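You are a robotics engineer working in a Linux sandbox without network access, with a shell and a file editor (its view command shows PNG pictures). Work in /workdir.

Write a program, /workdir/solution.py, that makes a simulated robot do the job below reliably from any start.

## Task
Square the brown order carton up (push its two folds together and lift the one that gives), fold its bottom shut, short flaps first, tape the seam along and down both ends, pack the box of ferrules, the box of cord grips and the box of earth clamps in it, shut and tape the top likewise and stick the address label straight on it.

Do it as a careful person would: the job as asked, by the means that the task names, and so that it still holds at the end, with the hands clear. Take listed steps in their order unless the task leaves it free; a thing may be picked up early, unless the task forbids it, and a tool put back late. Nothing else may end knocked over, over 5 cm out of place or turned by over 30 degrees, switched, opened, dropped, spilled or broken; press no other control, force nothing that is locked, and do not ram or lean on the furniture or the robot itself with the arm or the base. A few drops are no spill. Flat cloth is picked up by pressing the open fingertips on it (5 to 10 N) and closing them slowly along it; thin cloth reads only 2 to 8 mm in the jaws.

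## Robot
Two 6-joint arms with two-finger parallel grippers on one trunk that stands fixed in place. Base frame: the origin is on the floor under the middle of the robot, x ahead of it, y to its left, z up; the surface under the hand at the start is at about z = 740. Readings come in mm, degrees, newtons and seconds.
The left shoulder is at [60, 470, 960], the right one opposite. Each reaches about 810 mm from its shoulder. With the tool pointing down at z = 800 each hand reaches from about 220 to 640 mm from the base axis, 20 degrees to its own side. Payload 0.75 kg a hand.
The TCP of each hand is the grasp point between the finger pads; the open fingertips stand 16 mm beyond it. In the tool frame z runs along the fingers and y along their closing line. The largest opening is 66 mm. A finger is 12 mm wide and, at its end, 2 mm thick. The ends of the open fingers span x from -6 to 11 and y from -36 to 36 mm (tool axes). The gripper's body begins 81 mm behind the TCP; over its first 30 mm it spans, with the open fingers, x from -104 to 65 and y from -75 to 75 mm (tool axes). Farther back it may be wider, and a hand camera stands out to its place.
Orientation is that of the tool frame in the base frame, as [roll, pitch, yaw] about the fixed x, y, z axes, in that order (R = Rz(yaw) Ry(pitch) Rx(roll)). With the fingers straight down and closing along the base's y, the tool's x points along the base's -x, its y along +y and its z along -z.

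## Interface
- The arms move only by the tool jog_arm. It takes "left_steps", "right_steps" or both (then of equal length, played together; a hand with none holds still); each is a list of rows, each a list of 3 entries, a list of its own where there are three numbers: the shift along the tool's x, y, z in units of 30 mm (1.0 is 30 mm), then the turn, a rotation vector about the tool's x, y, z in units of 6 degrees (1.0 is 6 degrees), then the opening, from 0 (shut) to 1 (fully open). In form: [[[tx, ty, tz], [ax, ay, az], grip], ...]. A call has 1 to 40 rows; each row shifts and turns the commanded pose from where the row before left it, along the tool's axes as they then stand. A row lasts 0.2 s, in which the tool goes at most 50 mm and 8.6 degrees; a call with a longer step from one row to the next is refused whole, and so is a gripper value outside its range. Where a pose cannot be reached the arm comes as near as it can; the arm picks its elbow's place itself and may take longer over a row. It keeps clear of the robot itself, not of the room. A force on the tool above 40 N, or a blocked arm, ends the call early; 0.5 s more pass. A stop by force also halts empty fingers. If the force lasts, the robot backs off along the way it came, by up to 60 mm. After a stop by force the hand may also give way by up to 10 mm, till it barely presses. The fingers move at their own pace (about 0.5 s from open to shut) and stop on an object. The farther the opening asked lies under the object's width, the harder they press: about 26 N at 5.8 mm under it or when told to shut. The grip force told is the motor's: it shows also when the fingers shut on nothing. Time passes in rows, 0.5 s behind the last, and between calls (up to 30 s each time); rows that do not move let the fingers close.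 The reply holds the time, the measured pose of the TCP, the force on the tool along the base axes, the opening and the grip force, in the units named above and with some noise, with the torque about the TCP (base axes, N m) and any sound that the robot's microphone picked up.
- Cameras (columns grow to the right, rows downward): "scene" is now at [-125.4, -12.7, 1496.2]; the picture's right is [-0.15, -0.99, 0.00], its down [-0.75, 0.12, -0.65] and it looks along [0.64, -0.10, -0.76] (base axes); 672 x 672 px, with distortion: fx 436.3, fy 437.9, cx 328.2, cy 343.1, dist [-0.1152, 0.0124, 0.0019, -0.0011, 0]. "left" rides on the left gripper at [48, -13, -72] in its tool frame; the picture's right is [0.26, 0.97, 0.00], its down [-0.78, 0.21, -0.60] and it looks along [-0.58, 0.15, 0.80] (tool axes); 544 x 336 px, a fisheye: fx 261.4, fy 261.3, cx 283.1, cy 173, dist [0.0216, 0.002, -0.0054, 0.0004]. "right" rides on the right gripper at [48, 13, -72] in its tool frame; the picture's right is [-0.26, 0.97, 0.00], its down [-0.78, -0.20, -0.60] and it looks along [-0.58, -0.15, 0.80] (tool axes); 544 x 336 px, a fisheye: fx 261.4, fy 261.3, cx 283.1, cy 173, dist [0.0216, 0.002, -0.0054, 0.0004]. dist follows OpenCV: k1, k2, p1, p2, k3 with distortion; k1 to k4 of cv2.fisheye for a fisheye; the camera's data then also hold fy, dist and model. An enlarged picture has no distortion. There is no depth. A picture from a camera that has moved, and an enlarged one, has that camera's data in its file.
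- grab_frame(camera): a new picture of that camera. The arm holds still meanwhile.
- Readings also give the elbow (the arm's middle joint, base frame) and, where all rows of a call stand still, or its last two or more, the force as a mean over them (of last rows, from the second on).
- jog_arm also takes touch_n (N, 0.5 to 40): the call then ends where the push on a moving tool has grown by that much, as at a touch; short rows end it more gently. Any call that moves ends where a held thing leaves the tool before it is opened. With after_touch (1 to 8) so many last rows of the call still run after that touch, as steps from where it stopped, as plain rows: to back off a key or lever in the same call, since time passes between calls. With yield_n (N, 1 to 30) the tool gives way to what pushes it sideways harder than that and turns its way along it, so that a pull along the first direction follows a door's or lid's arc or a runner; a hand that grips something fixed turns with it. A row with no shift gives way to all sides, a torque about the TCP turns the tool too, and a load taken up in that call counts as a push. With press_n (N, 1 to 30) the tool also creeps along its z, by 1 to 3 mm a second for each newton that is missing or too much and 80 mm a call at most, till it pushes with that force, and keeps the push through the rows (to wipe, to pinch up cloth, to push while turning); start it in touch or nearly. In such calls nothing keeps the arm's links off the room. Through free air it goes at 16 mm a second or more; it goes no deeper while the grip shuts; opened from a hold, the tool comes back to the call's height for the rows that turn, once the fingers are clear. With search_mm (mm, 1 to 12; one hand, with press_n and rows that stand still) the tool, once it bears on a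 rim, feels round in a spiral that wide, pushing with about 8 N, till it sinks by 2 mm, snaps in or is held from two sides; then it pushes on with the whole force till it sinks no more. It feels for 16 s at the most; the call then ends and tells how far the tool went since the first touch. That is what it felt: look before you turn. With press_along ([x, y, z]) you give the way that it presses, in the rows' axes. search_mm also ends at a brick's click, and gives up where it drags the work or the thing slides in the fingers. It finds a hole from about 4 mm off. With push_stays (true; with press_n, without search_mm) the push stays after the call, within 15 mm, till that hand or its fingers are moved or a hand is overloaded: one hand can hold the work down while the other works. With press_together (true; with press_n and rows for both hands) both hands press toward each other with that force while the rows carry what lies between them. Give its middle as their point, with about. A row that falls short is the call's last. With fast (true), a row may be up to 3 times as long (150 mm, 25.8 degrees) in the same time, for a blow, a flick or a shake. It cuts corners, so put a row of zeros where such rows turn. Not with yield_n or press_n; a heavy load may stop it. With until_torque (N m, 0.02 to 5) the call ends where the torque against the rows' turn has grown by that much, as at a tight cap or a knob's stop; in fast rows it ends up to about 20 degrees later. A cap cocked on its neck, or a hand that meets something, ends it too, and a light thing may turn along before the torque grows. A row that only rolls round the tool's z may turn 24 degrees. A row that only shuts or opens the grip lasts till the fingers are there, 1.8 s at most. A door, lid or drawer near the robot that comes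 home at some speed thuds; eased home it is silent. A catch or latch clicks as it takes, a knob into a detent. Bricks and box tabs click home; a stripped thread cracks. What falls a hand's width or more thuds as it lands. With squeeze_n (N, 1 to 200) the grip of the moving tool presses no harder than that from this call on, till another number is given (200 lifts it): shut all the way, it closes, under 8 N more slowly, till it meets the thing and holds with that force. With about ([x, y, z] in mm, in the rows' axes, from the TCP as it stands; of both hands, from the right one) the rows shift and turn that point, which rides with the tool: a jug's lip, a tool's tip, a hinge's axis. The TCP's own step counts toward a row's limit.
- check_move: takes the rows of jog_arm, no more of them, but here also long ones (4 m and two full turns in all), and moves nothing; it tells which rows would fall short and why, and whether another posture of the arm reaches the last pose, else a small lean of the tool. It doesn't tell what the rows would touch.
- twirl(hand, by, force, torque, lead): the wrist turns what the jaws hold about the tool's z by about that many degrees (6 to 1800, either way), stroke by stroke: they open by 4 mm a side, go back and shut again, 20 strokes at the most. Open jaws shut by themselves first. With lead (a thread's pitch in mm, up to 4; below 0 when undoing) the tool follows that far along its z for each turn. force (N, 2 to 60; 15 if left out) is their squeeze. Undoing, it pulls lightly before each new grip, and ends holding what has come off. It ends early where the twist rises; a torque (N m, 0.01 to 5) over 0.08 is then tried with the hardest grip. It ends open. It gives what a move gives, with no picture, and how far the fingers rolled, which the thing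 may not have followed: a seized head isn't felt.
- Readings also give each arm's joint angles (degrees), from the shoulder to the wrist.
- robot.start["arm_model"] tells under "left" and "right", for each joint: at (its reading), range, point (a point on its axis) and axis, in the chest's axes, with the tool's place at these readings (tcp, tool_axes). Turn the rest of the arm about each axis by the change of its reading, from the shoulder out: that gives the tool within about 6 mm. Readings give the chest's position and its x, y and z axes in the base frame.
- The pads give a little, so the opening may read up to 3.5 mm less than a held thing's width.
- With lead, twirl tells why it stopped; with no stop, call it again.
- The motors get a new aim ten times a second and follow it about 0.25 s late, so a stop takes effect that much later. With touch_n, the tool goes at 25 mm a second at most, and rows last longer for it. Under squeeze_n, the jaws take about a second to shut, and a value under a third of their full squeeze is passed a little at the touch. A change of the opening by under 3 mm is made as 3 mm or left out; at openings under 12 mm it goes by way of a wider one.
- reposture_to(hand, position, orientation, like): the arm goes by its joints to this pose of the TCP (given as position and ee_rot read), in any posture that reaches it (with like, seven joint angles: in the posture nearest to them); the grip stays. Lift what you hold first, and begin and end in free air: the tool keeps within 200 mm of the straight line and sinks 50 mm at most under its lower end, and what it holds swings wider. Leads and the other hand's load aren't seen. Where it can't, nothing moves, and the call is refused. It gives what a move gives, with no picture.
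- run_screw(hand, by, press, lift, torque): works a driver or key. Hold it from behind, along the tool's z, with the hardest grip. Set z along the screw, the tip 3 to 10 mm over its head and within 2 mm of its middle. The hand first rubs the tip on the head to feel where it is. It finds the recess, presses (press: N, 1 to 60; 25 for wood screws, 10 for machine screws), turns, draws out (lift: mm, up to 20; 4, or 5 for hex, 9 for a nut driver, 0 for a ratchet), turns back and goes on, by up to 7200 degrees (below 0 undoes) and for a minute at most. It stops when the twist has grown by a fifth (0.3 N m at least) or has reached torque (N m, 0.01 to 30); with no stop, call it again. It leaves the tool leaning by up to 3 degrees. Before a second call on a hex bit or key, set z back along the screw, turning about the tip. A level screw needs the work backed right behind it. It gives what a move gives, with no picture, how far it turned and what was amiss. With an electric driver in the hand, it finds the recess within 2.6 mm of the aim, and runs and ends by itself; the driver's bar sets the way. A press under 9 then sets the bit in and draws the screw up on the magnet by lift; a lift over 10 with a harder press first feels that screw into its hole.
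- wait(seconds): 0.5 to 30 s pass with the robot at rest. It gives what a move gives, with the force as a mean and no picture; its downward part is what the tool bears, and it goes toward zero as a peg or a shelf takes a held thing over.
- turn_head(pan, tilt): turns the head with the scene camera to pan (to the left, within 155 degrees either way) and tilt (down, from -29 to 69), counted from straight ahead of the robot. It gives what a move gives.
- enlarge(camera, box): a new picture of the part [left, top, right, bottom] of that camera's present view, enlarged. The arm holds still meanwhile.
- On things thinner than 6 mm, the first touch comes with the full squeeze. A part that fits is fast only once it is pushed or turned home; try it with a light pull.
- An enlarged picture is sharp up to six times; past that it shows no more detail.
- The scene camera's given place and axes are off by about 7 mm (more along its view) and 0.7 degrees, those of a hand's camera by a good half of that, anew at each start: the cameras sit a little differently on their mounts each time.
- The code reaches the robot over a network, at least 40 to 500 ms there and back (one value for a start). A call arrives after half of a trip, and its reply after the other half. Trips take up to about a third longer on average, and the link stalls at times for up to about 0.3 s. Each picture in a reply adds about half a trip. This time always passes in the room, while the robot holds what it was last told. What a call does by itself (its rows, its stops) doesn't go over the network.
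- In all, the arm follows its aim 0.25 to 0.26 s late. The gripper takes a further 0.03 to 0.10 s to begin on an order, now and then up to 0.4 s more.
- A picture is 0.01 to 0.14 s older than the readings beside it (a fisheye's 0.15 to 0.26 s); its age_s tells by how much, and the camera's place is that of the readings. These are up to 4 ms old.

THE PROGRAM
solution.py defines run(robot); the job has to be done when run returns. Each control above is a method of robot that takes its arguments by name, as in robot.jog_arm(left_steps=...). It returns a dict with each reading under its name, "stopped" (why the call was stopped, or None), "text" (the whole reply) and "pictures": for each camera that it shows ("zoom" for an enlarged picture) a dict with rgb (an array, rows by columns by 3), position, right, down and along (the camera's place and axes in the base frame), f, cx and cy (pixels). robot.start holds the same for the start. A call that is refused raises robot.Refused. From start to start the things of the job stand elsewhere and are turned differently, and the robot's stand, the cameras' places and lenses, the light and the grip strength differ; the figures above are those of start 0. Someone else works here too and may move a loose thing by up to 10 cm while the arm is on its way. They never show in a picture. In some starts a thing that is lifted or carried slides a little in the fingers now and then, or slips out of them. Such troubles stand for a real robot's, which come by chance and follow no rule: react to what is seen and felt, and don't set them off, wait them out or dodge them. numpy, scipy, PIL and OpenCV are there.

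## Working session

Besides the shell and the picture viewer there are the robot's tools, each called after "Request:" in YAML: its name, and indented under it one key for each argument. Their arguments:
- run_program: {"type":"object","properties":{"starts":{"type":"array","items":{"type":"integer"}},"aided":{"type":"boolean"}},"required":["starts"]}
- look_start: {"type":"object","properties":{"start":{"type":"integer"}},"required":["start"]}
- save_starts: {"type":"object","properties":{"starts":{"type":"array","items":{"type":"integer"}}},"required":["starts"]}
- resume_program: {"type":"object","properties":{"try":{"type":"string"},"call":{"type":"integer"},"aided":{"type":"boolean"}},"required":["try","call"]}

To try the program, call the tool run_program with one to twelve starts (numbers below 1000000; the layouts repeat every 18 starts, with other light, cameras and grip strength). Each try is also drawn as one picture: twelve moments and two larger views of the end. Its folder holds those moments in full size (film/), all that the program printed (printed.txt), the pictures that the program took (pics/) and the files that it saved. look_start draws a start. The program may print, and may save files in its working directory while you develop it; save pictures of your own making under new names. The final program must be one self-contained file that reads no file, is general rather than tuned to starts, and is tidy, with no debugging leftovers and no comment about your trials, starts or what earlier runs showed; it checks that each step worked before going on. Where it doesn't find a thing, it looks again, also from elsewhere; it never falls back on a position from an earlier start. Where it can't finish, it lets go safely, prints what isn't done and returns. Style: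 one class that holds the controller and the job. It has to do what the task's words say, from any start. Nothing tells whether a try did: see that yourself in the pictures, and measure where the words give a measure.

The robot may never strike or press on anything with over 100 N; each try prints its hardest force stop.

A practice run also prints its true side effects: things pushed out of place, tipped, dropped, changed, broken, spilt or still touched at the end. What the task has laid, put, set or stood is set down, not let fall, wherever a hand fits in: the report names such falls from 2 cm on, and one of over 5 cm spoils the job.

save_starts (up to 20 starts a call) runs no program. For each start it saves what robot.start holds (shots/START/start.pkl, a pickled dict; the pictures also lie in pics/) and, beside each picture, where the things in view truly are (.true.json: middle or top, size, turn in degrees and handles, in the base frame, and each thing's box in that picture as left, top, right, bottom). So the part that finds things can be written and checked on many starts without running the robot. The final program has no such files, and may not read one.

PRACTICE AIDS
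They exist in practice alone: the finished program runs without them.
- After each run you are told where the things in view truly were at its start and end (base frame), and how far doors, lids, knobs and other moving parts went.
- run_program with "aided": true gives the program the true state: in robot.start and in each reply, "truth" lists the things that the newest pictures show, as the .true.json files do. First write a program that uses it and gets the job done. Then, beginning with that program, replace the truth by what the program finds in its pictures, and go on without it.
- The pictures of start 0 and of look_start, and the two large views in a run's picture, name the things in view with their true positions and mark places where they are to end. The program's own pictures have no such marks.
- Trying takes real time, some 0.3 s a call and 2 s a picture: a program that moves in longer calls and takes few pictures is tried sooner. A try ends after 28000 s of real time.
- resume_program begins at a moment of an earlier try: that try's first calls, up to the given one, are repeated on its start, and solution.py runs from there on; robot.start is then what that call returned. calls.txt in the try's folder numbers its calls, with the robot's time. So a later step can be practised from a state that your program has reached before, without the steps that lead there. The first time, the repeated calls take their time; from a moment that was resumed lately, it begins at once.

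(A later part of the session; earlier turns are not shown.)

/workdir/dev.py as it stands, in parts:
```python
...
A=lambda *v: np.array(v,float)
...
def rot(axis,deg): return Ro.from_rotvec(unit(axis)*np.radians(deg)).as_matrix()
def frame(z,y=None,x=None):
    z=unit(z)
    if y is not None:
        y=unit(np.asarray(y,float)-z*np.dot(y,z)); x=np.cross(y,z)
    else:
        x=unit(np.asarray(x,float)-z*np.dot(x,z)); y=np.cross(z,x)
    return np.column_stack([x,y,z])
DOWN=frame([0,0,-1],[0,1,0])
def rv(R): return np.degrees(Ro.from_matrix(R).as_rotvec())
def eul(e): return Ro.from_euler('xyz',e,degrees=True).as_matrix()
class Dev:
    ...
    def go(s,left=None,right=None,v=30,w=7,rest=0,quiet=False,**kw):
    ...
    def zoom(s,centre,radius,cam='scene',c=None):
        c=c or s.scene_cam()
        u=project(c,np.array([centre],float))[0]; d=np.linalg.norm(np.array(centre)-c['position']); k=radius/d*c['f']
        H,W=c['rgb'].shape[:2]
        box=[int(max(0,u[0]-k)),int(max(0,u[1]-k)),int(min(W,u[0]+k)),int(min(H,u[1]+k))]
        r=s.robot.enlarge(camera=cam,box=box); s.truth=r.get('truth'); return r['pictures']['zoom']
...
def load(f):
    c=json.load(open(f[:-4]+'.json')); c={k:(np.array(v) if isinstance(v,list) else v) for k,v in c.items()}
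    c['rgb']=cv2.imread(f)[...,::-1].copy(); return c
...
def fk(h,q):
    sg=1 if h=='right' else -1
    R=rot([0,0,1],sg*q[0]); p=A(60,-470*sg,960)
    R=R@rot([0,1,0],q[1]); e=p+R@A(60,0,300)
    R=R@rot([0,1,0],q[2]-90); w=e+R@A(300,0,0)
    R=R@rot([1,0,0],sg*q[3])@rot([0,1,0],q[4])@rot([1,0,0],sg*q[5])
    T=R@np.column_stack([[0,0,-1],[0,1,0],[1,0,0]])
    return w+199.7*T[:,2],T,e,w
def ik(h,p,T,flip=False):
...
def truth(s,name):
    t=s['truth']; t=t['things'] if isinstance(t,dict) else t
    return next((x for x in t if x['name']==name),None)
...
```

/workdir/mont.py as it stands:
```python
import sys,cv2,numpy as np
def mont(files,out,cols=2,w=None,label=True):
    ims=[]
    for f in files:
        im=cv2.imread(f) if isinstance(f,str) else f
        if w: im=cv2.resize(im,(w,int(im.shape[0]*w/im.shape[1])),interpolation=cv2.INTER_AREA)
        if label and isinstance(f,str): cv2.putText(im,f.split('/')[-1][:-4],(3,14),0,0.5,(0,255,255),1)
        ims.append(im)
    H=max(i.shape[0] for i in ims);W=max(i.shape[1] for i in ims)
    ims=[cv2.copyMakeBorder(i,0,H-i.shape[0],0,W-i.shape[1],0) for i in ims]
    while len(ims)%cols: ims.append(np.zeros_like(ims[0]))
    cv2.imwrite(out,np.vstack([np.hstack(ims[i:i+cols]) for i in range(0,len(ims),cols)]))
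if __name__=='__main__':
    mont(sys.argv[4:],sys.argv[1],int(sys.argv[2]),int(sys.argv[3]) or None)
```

View /workdir/start0/pics/000_scene.png

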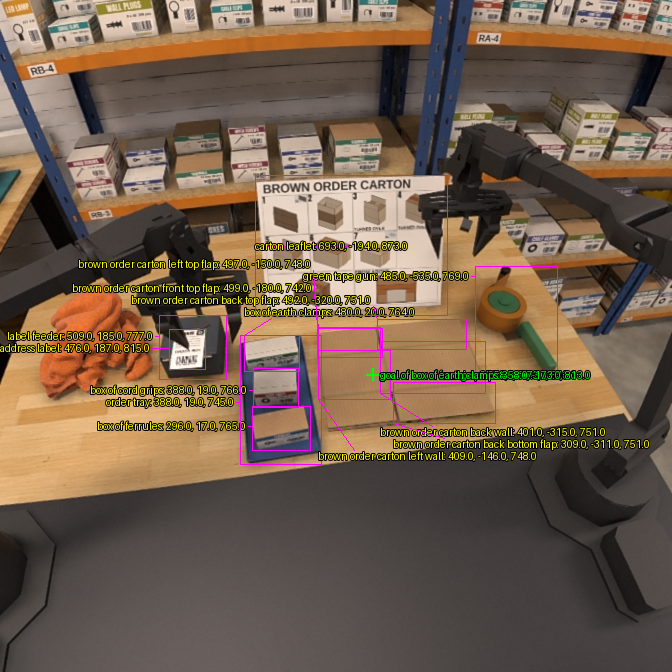

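```bash
cd /workdir; ls v runs; ls runs/016_start0 runs/016_start0/pics; cat shots/0/pics/000_scene.true.json | python3 -c "
import json,sys
t=json.load(sys.stdin)['things']
for x in t: print({k:v for k,v in x.items() if k not in ('box',)})"
```

```text
runs:
002_start0
003_start0
004_start9
005_start9
006_start9
007_start9
008_start9
009_start9
010_start9
011_start3
012_start3
013_start3
014_start0
015_start0
016_start0

v:
a.png
b.png
m0.png
m1.png
runs/016_start0:
calls.txt
film
film.png
pics
printed.txt
solution.py

runs/016_start0/pics:
016_scene.json
016_scene.png
017_zoom.json
017_zoom.png
019_zoom.json
019_zoom.png
022_zoom.json
022_zoom.png
024_zoom.json
024_zoom.png
{'name': 'brown order carton', 'centre': [408.0, -176.0, 742.0], 'size': [200.0, 111.0, 4.0], 'yaw': -93.0, 'tilt': 0, 'foot_top_z': [740.0, 743.0]}
{'name': 'box of ferrules', 'centre': [296.0, 17.0, 765.0], 'size': [100.0, 50.0, 42.0], 'yaw': -86.0, 'tilt': 0, 'foot_top_z': [744.0, 786.0]}
{'name': 'brown order carton inside', 'top': [358.0, -173.0, 813.0], 'size': [188.0, 128.0], 'yaw': -93.0}
{'name': 'box of cord grips', 'centre': [388.0, 19.0, 766.0], 'size': [85.0, 55.0, 45.0], 'yaw': -93.0, 'tilt': 0, 'foot_top_z': [744.0, 789.0]}
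{'name': 'box of earth clamps', 'centre': [480.0, 20.0, 764.0], 'size': [110.0, 48.0, 40.0], 'yaw': -87.0, 'tilt': 0, 'foot_top_z': [744.0, 784.0]}
{'name': 'address label', 'centre': [476.0, 187.0, 815.0], 'size': [64.0, 100.0, 0.0], 'yaw': -93.0, 'tilt': 0, 'foot_top_z': [814.0, 816.0]}
{'name': 'brown order carton back top flap', 'centre': [492.0, -320.0, 751.0], 'handles': [[519.0, -321.0, 751.0]], 'moves': 'turns', 'axis': [0.05, 1.0, 0.0], 'pivot': [456.0, -318.0, 751.0], 'now': 0.0, 'shut_open': [90.0, 0.0]}
{'name': 'brown order carton back wall', 'centre': [401.0, -315.0, 751.0], 'moves': 'turns', 'axis': [-1.0, 0.05, 0.0], 'pivot': [396.0, -415.0, 749.0], 'now': 178.0, 'shut_open': [90.0, 0.0]}
{'name': 'order tray', 'centre': [388.0, 19.0, 745.0], 'size': [140.0, 290.0, 11.0], 'yaw': -89.0, 'tilt': 0, 'foot_top_z': [740.0, 751.0]}
{'name': 'label feeder', 'centre': [509.0, 185.0, 777.0], 'size': [120.0, 118.0, 75.0], 'yaw': -93.0, 'tilt': 0, 'foot_top_z': [740.0, 815.0]}
{'name': 'brown order carton back bottom flap', 'centre': [309.0, -311.0, 751.0], 'handles': [[281.0, -342.0, 751.0]], 'moves': 'turns', 'axis': [-0.05, -1.0, 0.0], 'pivot': [345.0, -312.0, 751.0], 'now': 0.0, 'shut_open': [90.0, 0.0]}
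{'name': 'brown order carton front top flap', 'centre': [499.0, -180.0, 742.0], 'handles': [[526.0, -182.0, 742.0]], 'moves': 'turns', 'axis': [-0.05, -1.0, 0.0], 'pivot': [463.0, -178.0, 742.0], 'now': 0.0, 'shut_open': [90.0, 0.0]}
{'name': 'green tape gun', 'centre': [485.0, -535.0, 769.0], 'size': [307.0, 125.0, 58.0], 'yaw': 3.0, 'tilt': 0, 'foot_top_z': [740.0, 798.0], 'handles': [[392.0, -556.0, 769.0]]}
{'name': 'brown order carton left top flap', 'centre': [497.0, -150.0, 748.0], 'handles': [[524.0, -151.0, 748.0]], 'moves': 'turns', 'axis': [0.05, 1.0, -0.03], 'pivot': [461.0, -148.0, 748.0], 'now': 0.0, 'shut_open': [90.0, 0.0]}
{'name': 'carton leaflet', 'centre': [693.0, -194.0, 873.0], 'size': [420.0, 193.0, 265.0], 'yaw': -95.0, 'tilt': 0, 'foot_top_z': [740.0, 1005.0]}
{'name': 'brown order carton left wall', 'centre': [409.0, -146.0, 748.0], 'moves': 'turns', 'axis': [-1.0, 0.05, 0.0], 'pivot': [406.0, -215.0, 749.0], 'now': 2.0, 'shut_open': [90.0, 0.0]}
```

```bash
cd /workdir; ls runs/002_start0/pics runs/003_start0/pics; python3 mont.py v/a.png 2 1344 runs/002_start0/pics/*zoom.png
```

```text
runs/002_start0/pics:
000_left.json
000_left.png
000_right.json
000_right.png
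000_scene.json
000_scene.png
002_scene.json
002_scene.png
003_zoom.json
003_zoom.png
004_zoom.json
004_zoom.png
005_zoom.json
005_zoom.png
006_zoom.json
006_zoom.png
007_zoom.json
007_zoom.png
008_zoom.json
008_zoom.png
009_zoom.json
009_zoom.png
010_zoom.json
010_zoom.png

runs/003_start0/pics:
000_left.json
000_left.png
000_right.json
000_right.png
000_scene.json
000_scene.png
006_right.json
006_right.png
007_scene.json
007_scene.png
008_zoom.json
008_zoom.png
010_right.json
010_right.png
011_zoom.json
011_zoom.png
014_right.json
014_right.png
015_zoom.json
015_zoom.png
017_right.json
017_right.png
018_zoom.json
018_zoom.png
021_right.json
021_right.png
022_zoom.json
022_zoom.png
```

View /workdir/runs/016_start0/film.png

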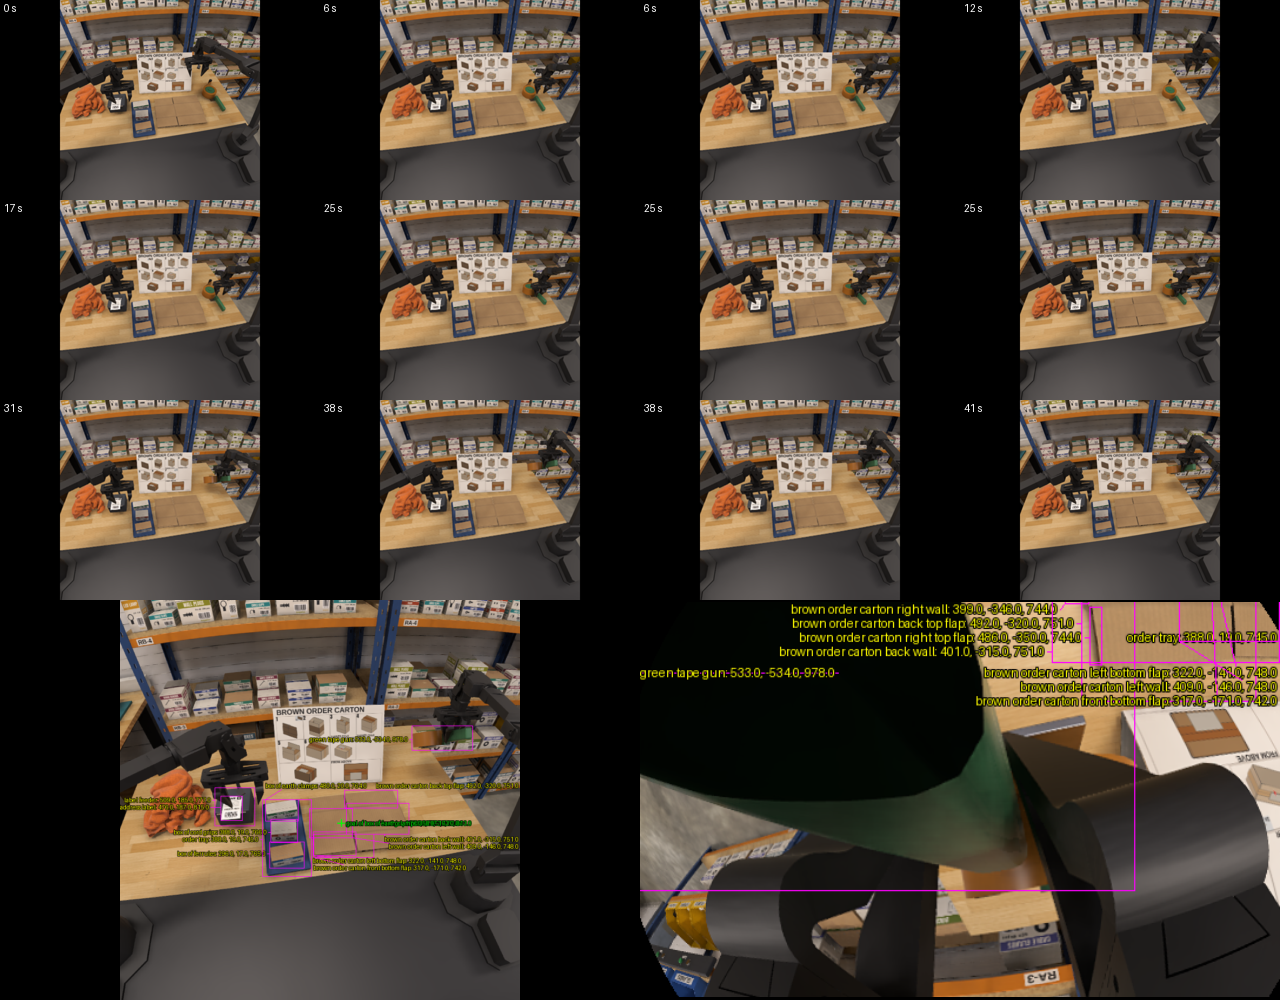

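View /workdir/v/a.png

```text
read_image /workdir/v/a.png failed: ret.returncode=1, ret.stderr=b'convert: the picture is 2688x5376 pixels; each side may be at most 4096\n'
```

```bash
cd /workdir; python3 mont.py v/a.png 3 500 runs/002_start0/pics/*zoom.png
```

```text
(no output)
```

View /workdir/v/a.png

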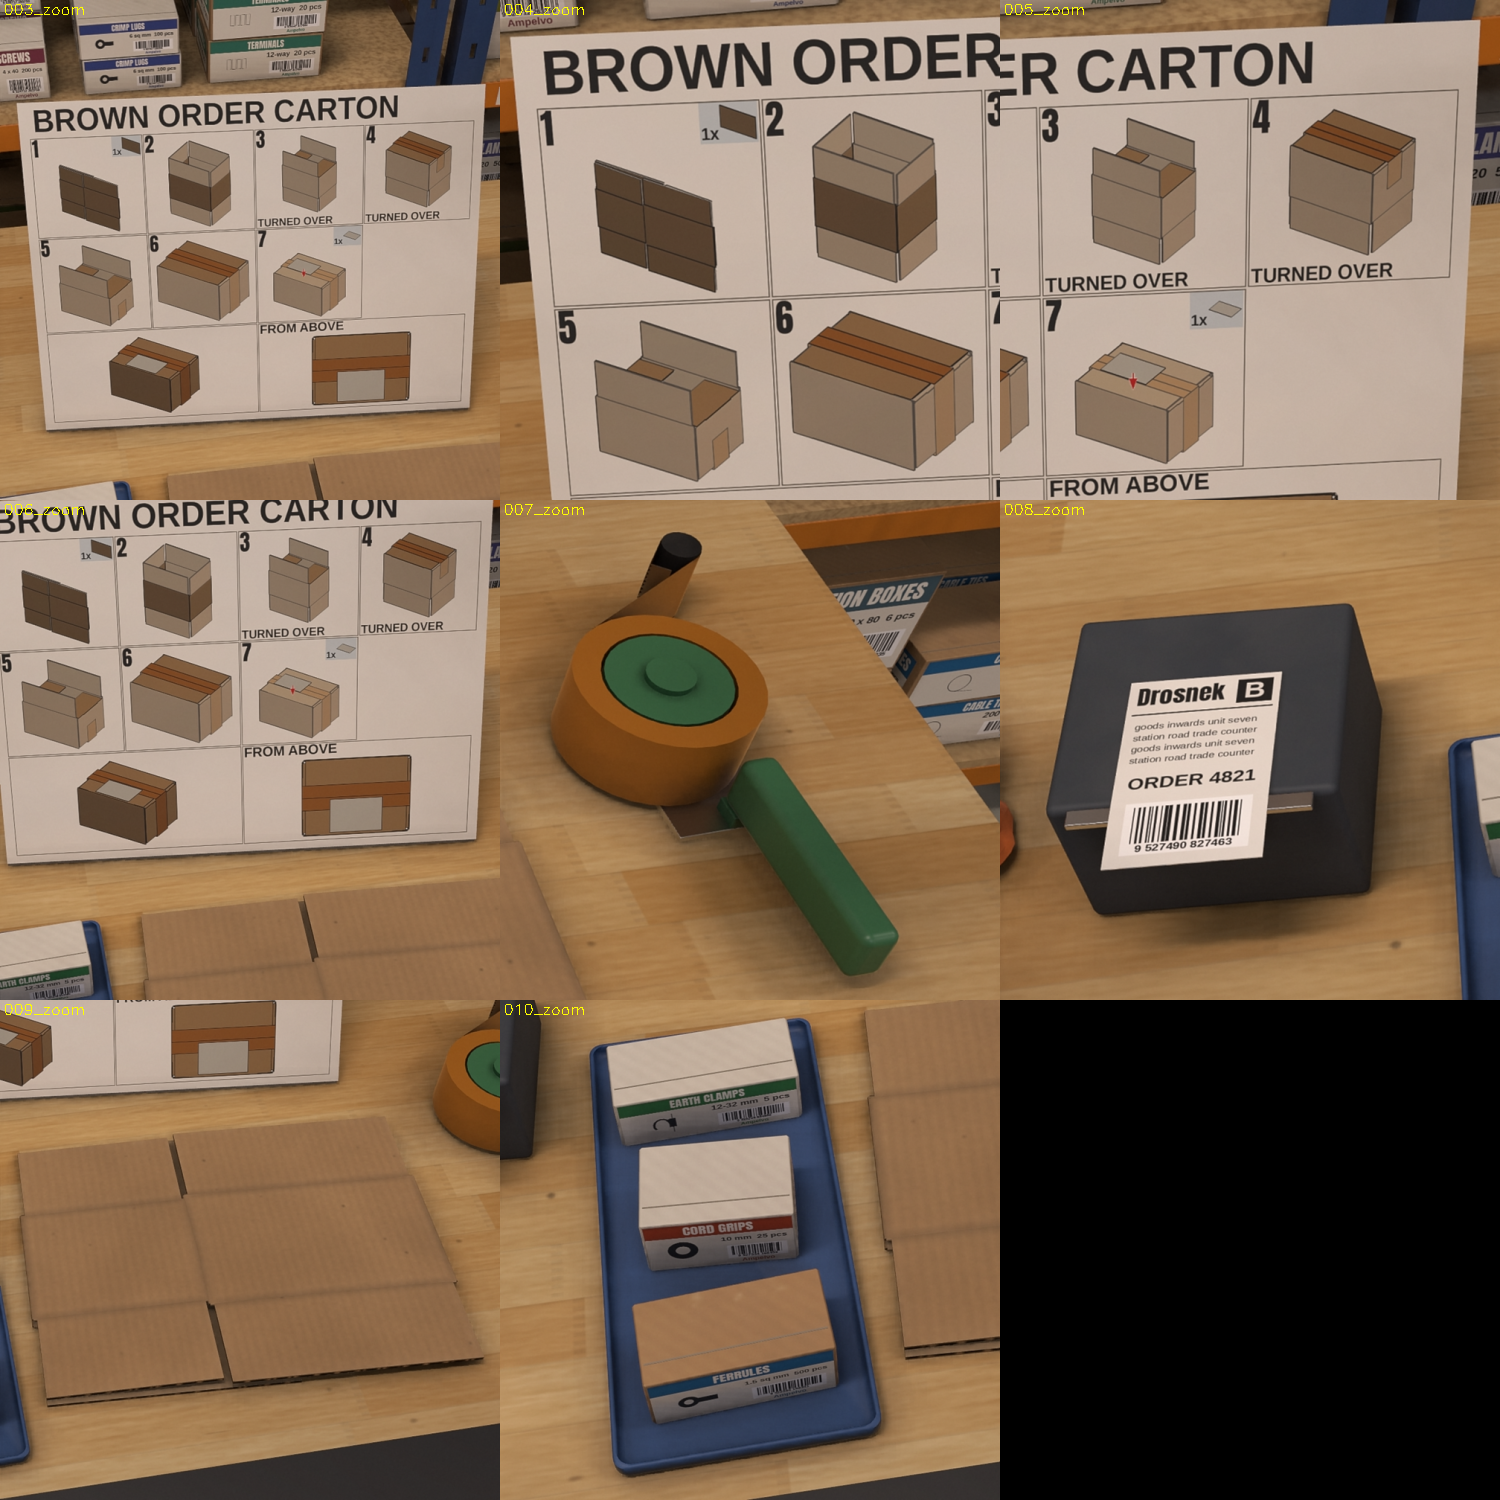

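```bash
cd /workdir; cat >> dev.py <<'EOF'
Z=A(0,0,1); X=A(1,0,0); Y=A(0,1,0)
def _log(s):
    with open('log.pkl','ab') as f: pickle.dump(({h:(s.cmd[h][0].copy(),s.cmd[h][1].copy()) for h in s.cmd},{k:v for k,v in s.r.items() if k not in('pictures','truth')}),f)
_go0=Dev.go
def _go(s,*a,**k):
    r=_go0(s,*a,**k); _log(s); return r
Dev.go=_go
def readlog(f):
    o=[]
    with open(f,'rb') as g:
        while 1:
            try: o.append(pickle.load(g))
            except EOFError: return o
def things(t): return t['things'] if isinstance(t,dict) else (t or [])
def gunpose(t,guess):
    from scipy.optimize import least_squares
    g=next((x for x in things(t) if 'gun' in x['name']),None)
    if g is None: return None
    c=A(*g['centre']); hd=A(*g['handles'][0])
    def res(v):
        R=Ro.from_rotvec(v).as_matrix()@guess
        tilt=np.degrees(np.arccos(np.clip(R[2,2],-1,1))); yaw=np.degrees(np.arctan2(R[1,0],R[0,0]))
        return np.r_[R@A(-94,-16,0)+c-hd,tilt-g['tilt'],((yaw-g['yaw']+180)%360-180)*np.hypot(R[0,0],R[1,0]),v*.3]
    v=least_squares(res,np.zeros(3)).x
    return c,Ro.from_rotvec(v).as_matrix()@guess
ROLLER=A(141.5,-50.5,0)
def gunR(m,e):
    xg=-np.cos(np.radians(e))*m-np.sin(np.radians(e))*Z; zg=-np.cross(m,Z)
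    return np.column_stack([xg,np.cross(zg,xg),zg])
EOF
cat > solution.py <<'EOF'
import sys; sys.path.insert(0,'/workdir')
from dev import *
def run(robot):
    d=Dev(robot)
    g=truth(robot.start,'green tape gun'); Rg=rot(Z,g['yaw']); o=A(*g['centre'])
    a=np.radians(38); Rt=frame(A(np.sin(a),0,-np.cos(a)),x=-X); pt=A(-46,-16,0)
    d.go(left=(A(330,250,1000),DOWN),right=(o+Rg@(pt+A(-30,0,90)),Rg@Rt),v=30,rest=2)
    d.go(right=(o+Rg@(pt+A(0,0,-2)),None),v=10,rest=3)
    d.go(right=(None,None,0),rest=4)
    def rel():
        p,R=d.pose('right'); gp=gunpose(d.truth,R@Rt.T)
        if gp is None: print('no gun'); return
        c,G=gp
        print('  gun in read tool: TCP in gun',G.T@(p-c),'rot in gun axes',rv(Rt@R.T@G),'roller',c+G@ROLLER,'xg',np.round(G[:,0],2).tolist(),'zg',np.round(G[:,2],2).tolist())
    def pose(roller,G): return (roller+G@(pt-ROLLER),G@Rt)
    d.zoom(o,200); rel()
    d.go(right=(o+Rg@(pt+A(0,0,150)),None),v=10,rest=3)
    d.zoom(o+150*Z,220); rel()
    d.go(right=pose(A(520,-330,850),gunR(-X,45)),v=15,w=4,rest=3)
    d.zoom(A(450,-330,900),220); rel()
    d.go(right=pose(A(500,-300,850),gunR(-X,15)),v=15,w=4,rest=3)
    d.zoom(A(450,-330,880),220); rel()
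    d.go(right=pose(A(500,-300,820),gunR(-X,90)),v=15,w=4,rest=3)
    d.zoom(A(450,-330,900),220); rel()
    d.go(right=pose(A(490,-300,800),gunR(-X,45)),v=15,w=4,rest=3)
    d.zoom(A(450,-330,850),220); rel()
EOF
```

```text
(no output)
```

Request:
run_program:
  starts: [0,3]
  aided: true

```text
start 0: the program ran to its end; ended at 33 s after 15 calls; force stops 0; side effects: oc gun is still touched; picture: runs/017_start0/film.png
truly, at the start (base frame, mm): brown order carton middle [408.0, -176.0, 742.0], turned -93.0 degrees; box of ferrules middle [296.0, 17.0, 765.0], turned -86.0 degrees; brown order carton inside top [358.0, -173.0, 813.0], turned -93.0 degrees; box of cord grips middle [388.0, 19.0, 766.0], turned -93.0 degrees; box of earth clamps middle [480.0, 20.0, 764.0], turned -87.0 degrees; address label middle [476.0, 187.0, 815.0], turned -93.0 degrees; brown order carton back top flap middle [492.0, -320.0, 751.0], turned to 0.0 degrees (shut 90.0, open 0.0); brown order carton back wall middle [401.0, -315.0, 751.0], turned to 178.0 degrees (shut 90.0, open 0.0); order tray middle [388.0, 19.0, 745.0], turned -89.0 degrees; label feeder middle [509.0, 185.0, 777.0], turned -93.0 degrees; brown order carton back bottom flap middle [309.0, -311.0, 751.0], turned to 0.0 degrees (shut 90.0, open 0.0); brown order carton front top flap middle [499.0, -180.0, 742.0], turned to 0.0 degrees (shut 90.0, open 0.0); green tape gun middle [485.0, -535.0, 769.0], turned 3.0 degrees; brown order carton left top flap middle [497.0, -150.0, 748.0], turned to 0.0 degrees (shut 90.0, open 0.0); carton leaflet middle [693.0, -194.0, 873.0], turned -95.0 degrees; brown order carton left wall middle [409.0, -146.0, 748.0], turned to 2.0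 degrees (shut 90.0, open 0.0)
truly, at the end (base frame, mm): brown order carton middle [408.0, -176.0, 742.0], turned -93.0 degrees; box of ferrules middle [296.0, 17.0, 765.0], turned -86.0 degrees; brown order carton inside top [358.0, -173.0, 813.0], turned -93.0 degrees; box of cord grips middle [388.0, 19.0, 766.0], turned -93.0 degrees; box of earth clamps middle [480.0, 20.0, 764.0], turned -87.0 degrees; address label middle [476.0, 187.0, 815.0], turned -93.0 degrees; green tape gun middle [418.0, -287.0, 935.0], turned 10.0 degrees; brown order carton back wall middle [401.0, -315.0, 751.0], turned to 178.0 degrees (shut 90.0, open 0.0); brown order carton back bottom flap middle [309.0, -311.0, 751.0], turned to 0.0 degrees (shut 90.0, open 0.0); brown order carton right bottom flap middle [312.0, -341.0, 744.0], turned to -0.0 degrees (shut 90.0, open 0.0); brown order carton back top flap middle [492.0, -320.0, 751.0], turned to 0.0 degrees (shut 90.0, open 0.0); brown order carton front bottom flap middle [317.0, -171.0, 742.0], turned to 0.0 degrees (shut 90.0, open 0.0); brown order carton left wall middle [409.0, -146.0, 748.0], turned to 2.0 degrees (shut 90.0, open 0.0); brown order carton left bottom flap middle [322.0, -141.0, 748.0], turned to 0.0 degrees (shut 90.0, open 0.0); brown order carton front top flap middle [499.0, -180.0, 742.0], turned to 0.0 degrees (shut 90.0, open 0.0); brown order carton left top flap middle [497.0, -150.0, 748.0], turned to 0.0 degrees (shut 90.0, open 0.0)
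truly, parts that move: brown order carton back top flap turns from 90 (shut) to 0 (open) degrees: 0 at the start, 0 to 0 on the way, 0 at the end; brown order carton back wall turns from 90 (shut) to 0 (open) degrees: 178 at the start, 178 to 178 on the way, 178 at the end; brown order carton back bottom flap turns from 90 (shut) to 0 (open) degrees: 0 at the start, 0 to 0 on the way, 0 at the end; brown order carton front top flap turns from 90 (shut) to 0 (open) degrees: 0 at the start, 0 to 0 on the way, 0 at the end; brown order carton left top flap turns from 90 (shut) to 0 (open) degrees: 0 at the start, 0 to 0 on the way, 0 at the end; brown order carton left wall turns from 90 (shut) to 0 (open) degrees: 2 at the start, 2 to 2 on the way, 2 at the end; brown order carton front bottom flap turns from 90 (shut) to 0 (open) degrees: 0 at the start, 0 to 0 on the way, 0 at the end; brown order carton left bottom flap turns from 90 (shut) to 0 (open) degrees: 0 at the start, 0 to 0 on the way, 0 at the end
t3 L p [330.2 248.6 998.2] err [ 0.2 -1.4 -1.8] [ 0.2  0.5 -0.2] F [ 5.5 -3.8  1.3] w 66.0 0.0 q [ 39   0 102   0  79  39]
t3 R p [ 413.8 -554.3  862.9] err [3.9 0.7 3.9] [ 0.3 -1.   0.2] F [ 1.4 -0.1  2.5] w 66.0 0.0 q [ -22    1  142   88   16 -108]
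t6 R p [ 439.3 -551.1  768.7] err [-0.6  2.3  1.7] [ 0.6 -0.2 -0.1] F [-4.   0.7  4.1] w 66.0 0.1 q [ -19   24  138  140   22 -160]
t8 R p [ 439.9 -551.7  768.7] err [-0.   1.7  1.7] [ 0.5 -0.3 -0.2] F [-5.   0.   3.4] w 22.1 25.6 q [ -19   24  138  141   22 -160]
  gun in read tool: TCP in gun [-47.3 -23.3  -0.3] rot in gun axes [-0.5  0.3 -2.3] roller [ 628.9 -577.4  769. ] xg [1.0, 0.01, 0.0] zg [-0.0, -0.0, 1.0]
t14 R p [ 433.1 -549.2  904.6] err [ -6.8   4.2 -14.4] [1.1 2.  0.3] F [ 2.3 -0.1 -9.8] w 21.8 25.8 q [-19  -3 134  43  21 -59]
  gun in read tool: TCP in gun [-41.8 -23.2   5.5] rot in gun axes [ 3.   6.1 -1.3] roller [ 614.5 -568.7  871.7] xg [0.99, 0.04, -0.14] zg [0.14, -0.07, 0.99]
t20 R p [ 410.1 -331.5  999.7] err [-1.7 -1.5 -7.3] [ 0.   1.7 -0.2] F [ 7.3 -1.5 -6.9] w 21.6 25.4 q [ -4  -7 133  80  56  13]
  gun in read tool: TCP in gun [-39.2 -16.2   8.4] rot in gun axes [ 0.4  6.4 -3.4] roller [ 498.7 -303.2  840.8] xg [0.64, 0.11, -0.76] zg [0.06, -0.99, -0.09]
t23 R p [ 328.1 -298.9  931.7] err [ 0.3  1.1 -0.2] [ 0.3  0.9 -0.3] F [ 1.7 -1.6  1.1] w 21.6 26.1 q [  5   4 163 130  71 -66]
  gun in read tool: TCP in gun [-39.  -21.4   7.9] rot in gun axes [ 3.1  6.4 -2. ] roller [ 489.4 -269.6  850.4] xg [0.95, 0.11, -0.3] zg [0.09, -0.99, -0.09]
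t29 R p [ 531.3 -300.  1003.5] err [-3.2  0.  -4. ] [-0.4  0.7  0.2] F [-10.2   0.1  -4.8] w 21.6 26.6 q [ 2 26 79 53 80 80]
  gun in read tool: TCP in gun [-39.6 -16.2   4.1] rot in gun axes [-1.6  3.9 -4.1] roller [ 481.7 -286.1  826.4] xg [-0.08, 0.06, -0.99] zg [0.03, -1.0, -0.06]
t33 R p [ 380.8 -299.9  951.4] err [-1.   0.1 -5.6] [ 0.1  1.6 -0.5] F [ 6.6 -0.6 -7.7] w 21.6 26.2 q [  3  -5 143  94  50  -2]
  gun in read tool: TCP in gun [-37.8 -17.4   9.3] rot in gun axes [ 1.5  6.6 -3.1] roller [ 470.6 -269.6  795.3] xg [0.64, 0.11, -0.76] zg [0.05, -0.99, -0.1]

start 3: the program crashed; ended at 0 s after 0 calls; force stops 0; side effects: none; picture: runs/017_start3/film.png
truly, at the start (base frame, mm): brown order carton middle [385.0, -100.0, 742.0], turned -75.0 degrees; box of ferrules middle [299.0, 115.0, 765.0], turned -87.0 degrees; brown order carton inside top [337.0, -113.0, 813.0], turned -75.0 degrees; box of cord grips middle [391.0, 115.0, 766.0], turned -94.0 degrees; box of earth clamps middle [483.0, 115.0, 764.0], turned -88.0 degrees; address label middle [470.0, 266.0, 815.0], turned -87.0 degrees; order tray middle [391.0, 115.0, 745.0], turned -90.0 degrees; brown order carton left bottom flap middle [293.0, -93.0, 748.0], turned to 0.0 degrees (shut 90.0, open 0.0); brown order carton front bottom flap middle [297.0, -124.0, 742.0], turned to 0.0 degrees (shut 90.0, open 0.0); brown order carton left wall middle [377.0, -71.0, 748.0], turned to 2.0 degrees (shut 90.0, open 0.0); label feeder middle [503.0, 268.0, 777.0], turned -87.0 degrees; brown order carton left top flap middle [462.0, -48.0, 748.0], turned to 0.0 degrees (shut 90.0, open 0.0); brown order carton back bottom flap middle [333.0, -259.0, 751.0], turned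 to 0.0 degrees (shut 90.0, open 0.0); brown order carton front top flap middle [473.0, -76.0, 742.0], turned to 0.0 degrees (shut 90.0, open 0.0); brown order carton back wall middle [421.0, -235.0, 751.0], turned to 178.0 degrees (shut 90.0, open 0.0); brown order carton back top flap middle [510.0, -211.0, 751.0], turned to 0.0 degrees (shut 90.0, open 0.0)
truly, at the end (base frame, mm): brown order carton middle [385.0, -100.0, 742.0], turned -75.0 degrees; box of ferrules middle [299.0, 115.0, 765.0], turned -87.0 degrees; brown order carton inside top [337.0, -113.0, 813.0], turned -75.0 degrees; box of cord grips middle [391.0, 115.0, 766.0], turned -94.0 degrees; box of earth clamps middle [483.0, 115.0, 764.0], turned -88.0 degrees; address label middle [470.0, 266.0, 815.0], turned -87.0 degrees; order tray middle [391.0, 115.0, 745.0], turned -90.0 degrees; brown order carton left bottom flap middle [293.0, -93.0, 748.0], turned to 0.0 degrees (shut 90.0, open 0.0); brown order carton front bottom flap middle [297.0, -124.0, 742.0], turned to 0.0 degrees (shut 90.0, open 0.0); brown order carton left wall middle [377.0, -71.0, 748.0], turned to 2.0 degrees (shut 90.0, open 0.0); label feeder middle [503.0, 268.0, 777.0], turned -87.0 degrees; brown order carton left top flap middle [462.0, -48.0, 748.0], turned to 0.0 degrees (shut 90.0, open 0.0); brown order carton back bottom flap middle [333.0, -259.0, 751.0], turned to 0.0 degrees (shut 90.0, open 0.0); brown order carton front top flap middle [473.0, -76.0, 742.0], turned to 0.0 degrees (shut 90.0, open 0.0); brown order carton back wall middle [421.0, -235.0, 751.0], turned to 178.0 degrees (shut 90.0, open 0.0); brown order carton back top flap middle [510.0, -211.0, 751.0], turned to 0.0 degrees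 (shut 90.0, open 0.0)
truly, parts that move: brown order carton left bottom flap turns from 90 (shut) to 0 (open) degrees: 0 at the start, 0 to 0 on the way, 0 at the end; brown order carton front bottom flap turns from 90 (shut) to 0 (open) degrees: 0 at the start, 0 to 0 on the way, 0 at the end; brown order carton left wall turns from 90 (shut) to 0 (open) degrees: 2 at the start, 2 to 2 on the way, 2 at the end; brown order carton left top flap turns from 90 (shut) to 0 (open) degrees: 0 at the start, 0 to 0 on the way, 0 at the end; brown order carton back bottom flap turns from 90 (shut) to 0 (open) degrees: 0 at the start, 0 to 0 on the way, 0 at the end; brown order carton front top flap turns from 90 (shut) to 0 (open) degrees: 0 at the start, 0 to 0 on the way, 0 at the end; brown order carton back wall turns from 90 (shut) to 0 (open) degrees: 178 at the start, 178 to 178 on the way, 178 at the end; brown order carton back top flap turns from 90 (shut) to 0 (open) degrees: 0 at the start, 0 to 0 on the way, 0 at the end
Traceback (most recent call last):
  File "solution.py", line 5, in run
    g=truth(robot.start,'green tape gun'); Rg=rot(Z,g['yaw']); o=A(*g['centre'])
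                                                    ~^^^^^^^
TypeError: 'NoneType' object is not subscriptable
```

```bash
cd /workdir; python3 mont.py v/a.png 3 500 runs/017_start0/pics/*zoom.png; python3 - <<'EOF'
from dev import *
L=readlog('runs/017_start0/log.pkl')
def jac(h,q):
    p,T,_,_=fk(h,q); J=np.zeros((6,6))
    for i in range(6):
        dq=np.zeros(6); dq[i]=1e-3; p2,T2,_,_=fk(h,q+dq); J[:3,i]=(p2-p)/1000/np.radians(1e-3); J[3:,i]=rv(T2@T.T)/1e-3
    return J
np.set_printoptions(precision=2)
for cmd,r in L:
    h='right'; q=np.delete(r[h+'_joint angles'],2); qc=ik(h,*cmd[h]); qm=ik(h,A(*r[h+'_position']),eul(r[h+'_ee_rot']))
    tau=jac(h,qm).T@np.r_[r[h+'_contact_force'],r[h+'_moment']]
    print(qm-qc,tau)
EOF
```

```text
[-0.01 -0.15 -0.35  1.45  0.61 -1.28] [ 0.03 -1.06 -1.29  0.04 -0.09 -0.1 ]
[ 0.08 -0.37  0.3  -0.89  0.27  1.37] [ 0.02 -0.83  0.89 -0.15  0.01 -0.05]
[ 0.11 -0.31  0.24 -0.23  0.29  0.79] [-0.37 -0.39  1.39 -0.16 -0.44 -0.13]
[ 0.    1.24  1.14  1.38  0.2  -1.35] [ 0.03  3.64  2.53 -0.32  0.22  0.  ]
[-0.26  0.69  0.4  -0.48  0.1   0.69] [-1.47  2.83  0.42 -0.35 -1.71  0.09]
[ 0.57 -0.31 -0.04  0.56 -0.64  1.05] [-0.67  0.08 -0.29  0.37 -0.3   0.17]
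[ 0.11 -0.1   0.73 -0.39  0.    0.07] [ 1.62  1.79  3.4  -0.97  1.72  0.06]
[ 0.16  0.67  0.19 -0.02 -0.33  0.94] [-1.13  2.73  0.47 -0.13 -1.52  0.13]
```

View /workdir/v/a.png

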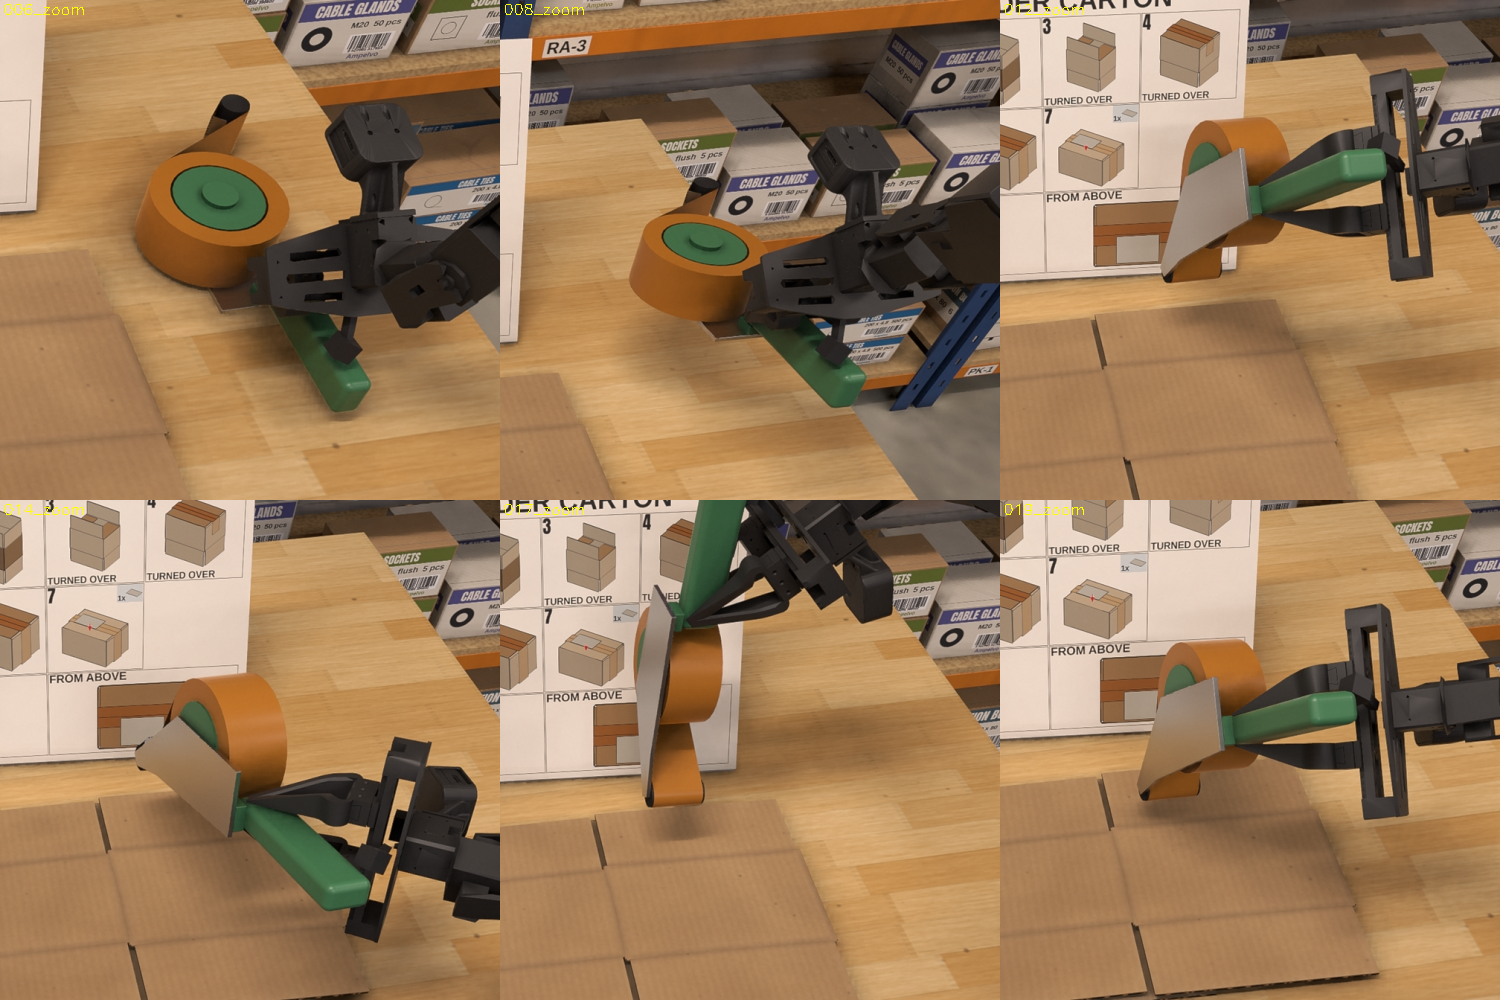

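```bash
cd /workdir; cat > solution.py <<'EOF'
import sys; sys.path.insert(0,'/workdir')
from dev import *
def run(robot):
    d=Dev(robot)
    a=np.radians(38); Rt=frame(A(np.sin(a),0,-np.cos(a)),x=-X); pt=A(-46,-16,0)
    def rel(c0=A(430,-280,800),r=150):
        d.zoom(c0,r)
        p,R=d.pose('right'); gp=gunpose(d.truth,R@Rt.T)
        if gp is None: print('no gun'); return
        c,G=gp; k=[x for x in things(d.truth) if x['name']=='brown order carton']
        print('  TCP in gun',G.T@(p-c),'rot',rv(Rt@R.T@G),'roller',c+G@ROLLER,'elev %.0f'%np.degrees(np.arcsin(-G[2,0])),[(x['centre'],x['yaw']) for x in k],[x['name'] for x in things(d.truth) if 'tape' in x['name']])
    def pose(roller,G): return (roller+G@(pt-ROLLER),G@Rt)
    G=gunR(-X,45)
    d.go(right=pose(A(500,-300,758),G),v=5,rest=4); rel()
    d.go(right=pose(A(480,-300,758),G),v=4,rest=4); rel()
    d.go(right=pose(A(440,-300,758),G),v=4,rest=4); rel()
    d.go(right=pose(A(380,-300,758),G),v=4,rest=4); rel()
EOF
```

```text
(no output)
```

Request:
resume_program:
  try: "017_start0"
  call: 15
  aided: true

```text
start 0: the program ran to its end; ended at 48 s after 9 calls; force stops 0; side effects: oc gun is still touched; picture: runs/018_start0/film.png
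truly, at the start (base frame, mm): brown order carton middle [408.0, -176.0, 742.0], turned -93.0 degrees; box of ferrules middle [296.0, 17.0, 765.0], turned -86.0 degrees; brown order carton inside top [358.0, -173.0, 813.0], turned -93.0 degrees; box of cord grips middle [388.0, 19.0, 766.0], turned -93.0 degrees; box of earth clamps middle [480.0, 20.0, 764.0], turned -87.0 degrees; address label middle [476.0, 187.0, 815.0], turned -93.0 degrees; brown order carton back top flap middle [492.0, -320.0, 751.0], turned to 0.0 degrees (shut 90.0, open 0.0); brown order carton back wall middle [401.0, -315.0, 751.0], turned to 178.0 degrees (shut 90.0, open 0.0); order tray middle [388.0, 19.0, 745.0], turned -89.0 degrees; label feeder middle [509.0, 185.0, 777.0], turned -93.0 degrees; brown order carton back bottom flap middle [309.0, -311.0, 751.0], turned to 0.0 degrees (shut 90.0, open 0.0); brown order carton front top flap middle [499.0, -180.0, 742.0], turned to 0.0 degrees (shut 90.0, open 0.0); green tape gun middle [485.0, -535.0, 769.0], turned 3.0 degrees; brown order carton left top flap middle [497.0, -150.0, 748.0], turned to 0.0 degrees (shut 90.0, open 0.0); carton leaflet middle [693.0, -194.0, 873.0], turned -95.0 degrees; brown order carton left wall middle [409.0, -146.0, 748.0], turned to 2.0 degrees (shut 90.0, open 0.0)
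truly, at the end (base frame, mm): brown order carton middle [408.0, -176.0, 742.0], turned -93.0 degrees; box of ferrules middle [296.0, 17.0, 765.0], turned -86.0 degrees; brown order carton inside top [358.0, -173.0, 813.0], turned -93.0 degrees; box of cord grips middle [388.0, 19.0, 766.0], turned -93.0 degrees; box of earth clamps middle [480.0, 20.0, 764.0], turned -87.0 degrees; address label middle [476.0, 187.0, 815.0], turned -93.0 degrees; green tape gun middle [315.0, -288.0, 903.0], turned 11.0 degrees; brown order carton back bottom flap middle [309.0, -311.0, 751.0], turned to 0.0 degrees (shut 90.0, open 0.0); brown order carton back wall middle [401.0, -315.0, 751.0], turned to 178.0 degrees (shut 90.0, open 0.0); brown order carton front bottom flap middle [317.0, -171.0, 742.0], turned to 0.0 degrees (shut 90.0, open 0.0); brown order carton left bottom flap middle [322.0, -141.0, 748.0], turned to 0.0 degrees (shut 90.0, open 0.0); brown order carton left wall middle [409.0, -146.0, 748.0], turned to 2.0 degrees (shut 90.0, open 0.0); brown order carton back top flap middle [492.0, -320.0, 750.0], turned to 0.5 degrees (shut 90.0, open 0.0); label feeder middle [509.0, 185.0, 777.0], turned -93.0 degrees; brown order carton front top flap middle [499.0, -180.0, 742.0], turned to 0.0 degrees (shut 90.0, open 0.0); brown order carton left top flap middle [497.0, -150.0, 748.0], turned to 0.0 degrees (shut 90.0, open 0.0)
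truly, parts that move: brown order carton back top flap turns from 90 (shut) to 0 (open) degrees: 0 at the start, 0 to 0.5 on the way, 0.5 at the end; brown order carton back wall turns from 90 (shut) to 0 (open) degrees: 178 at the start, 178 to 178 on the way, 178 at the end; brown order carton back bottom flap turns from 90 (shut) to 0 (open) degrees: 0 at the start, 0 to 0 on the way, 0 at the end; brown order carton front top flap turns from 90 (shut) to 0 (open) degrees: 0 at the start, 0 to 0 on the way, 0 at the end; brown order carton left top flap turns from 90 (shut) to 0 (open) degrees: 0 at the start, 0 to 0 on the way, 0 at the end; brown order carton left wall turns from 90 (shut) to 0 (open) degrees: 2 at the start, 2 to 2 on the way, 2 at the end; brown order carton front bottom flap turns from 90 (shut) to 0 (open) degrees: 0 at the start, 0 to 0 on the way, 0 at the end; brown order carton left bottom flap turns from 90 (shut) to 0 (open) degrees: 0 at the start, 0 to 0 on the way, 0 at the end
t36 R p [ 390.2 -299.7  919.4] err [-1.6  0.3  4.4] [ 0.1 -0.4  0.3] F [-2.8 -0.8 -1. ] w 21.6 26.5 q [  3   4 143 102  52 -15]
  TCP in gun [-37.7 -19.    9.5] rot [ 1.6  6.8 -2.4] roller [ 487.8 -267.3  769. ] elev 47 [([408.0, -176.0, 742.0], -93.0)] ['green tape gun']
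t39 R p [ 374.7 -300.6  916.9] err [ 2.9 -0.6  1.9] [-0.1 -0.7  0.5] F [ 7.  -0.5 -7.1] w 21.6 25.3 q [  3   2 146 103  52 -18]
  TCP in gun [-37.8 -19.5   9.6] rot [ 2.   6.7 -2.3] roller [ 473.8 -268.7  767.4] elev 46 [([408.0, -176.0, 742.0], -93.0)] ['green tape gun']
t43 R p [ 335.9 -301.4  915.8] err [ 4.1 -1.4  0.8] [-0.2 -1.2  0.4] F [ 5.3  0.2 -5.5] w 21.6 26.5 q [  3  -3 154 106  52 -22]
  TCP in gun [-37.7 -19.1   9.4] rot [ 2.   6.8 -2.4] roller [ 435.9 -269.6  766.9] elev 46 [([408.0, -176.0, 742.0], -93.0)] ['green tape gun']
t48 R p [ 275.7 -300.4  916. ] err [ 3.9 -0.4  1. ] [ 0.2 -1.   0.4] F [ 5.2 -1.5 -8.7] w 21.6 25.6 q [  5 -14 166 108  52 -23]
  TCP in gun [-37.7 -19.4   8.3] rot [ 1.7  6.7 -2.7] roller [ 374.7 -269.3  766.4] elev 46 [([408.0, -176.0, 742.0], -93.0)] ['green tape gun']
```

```bash
cd /workdir; python3 mont.py v/a.png 2 600 runs/018_start0/pics/*zoom.png
```

```text
(no output)
```

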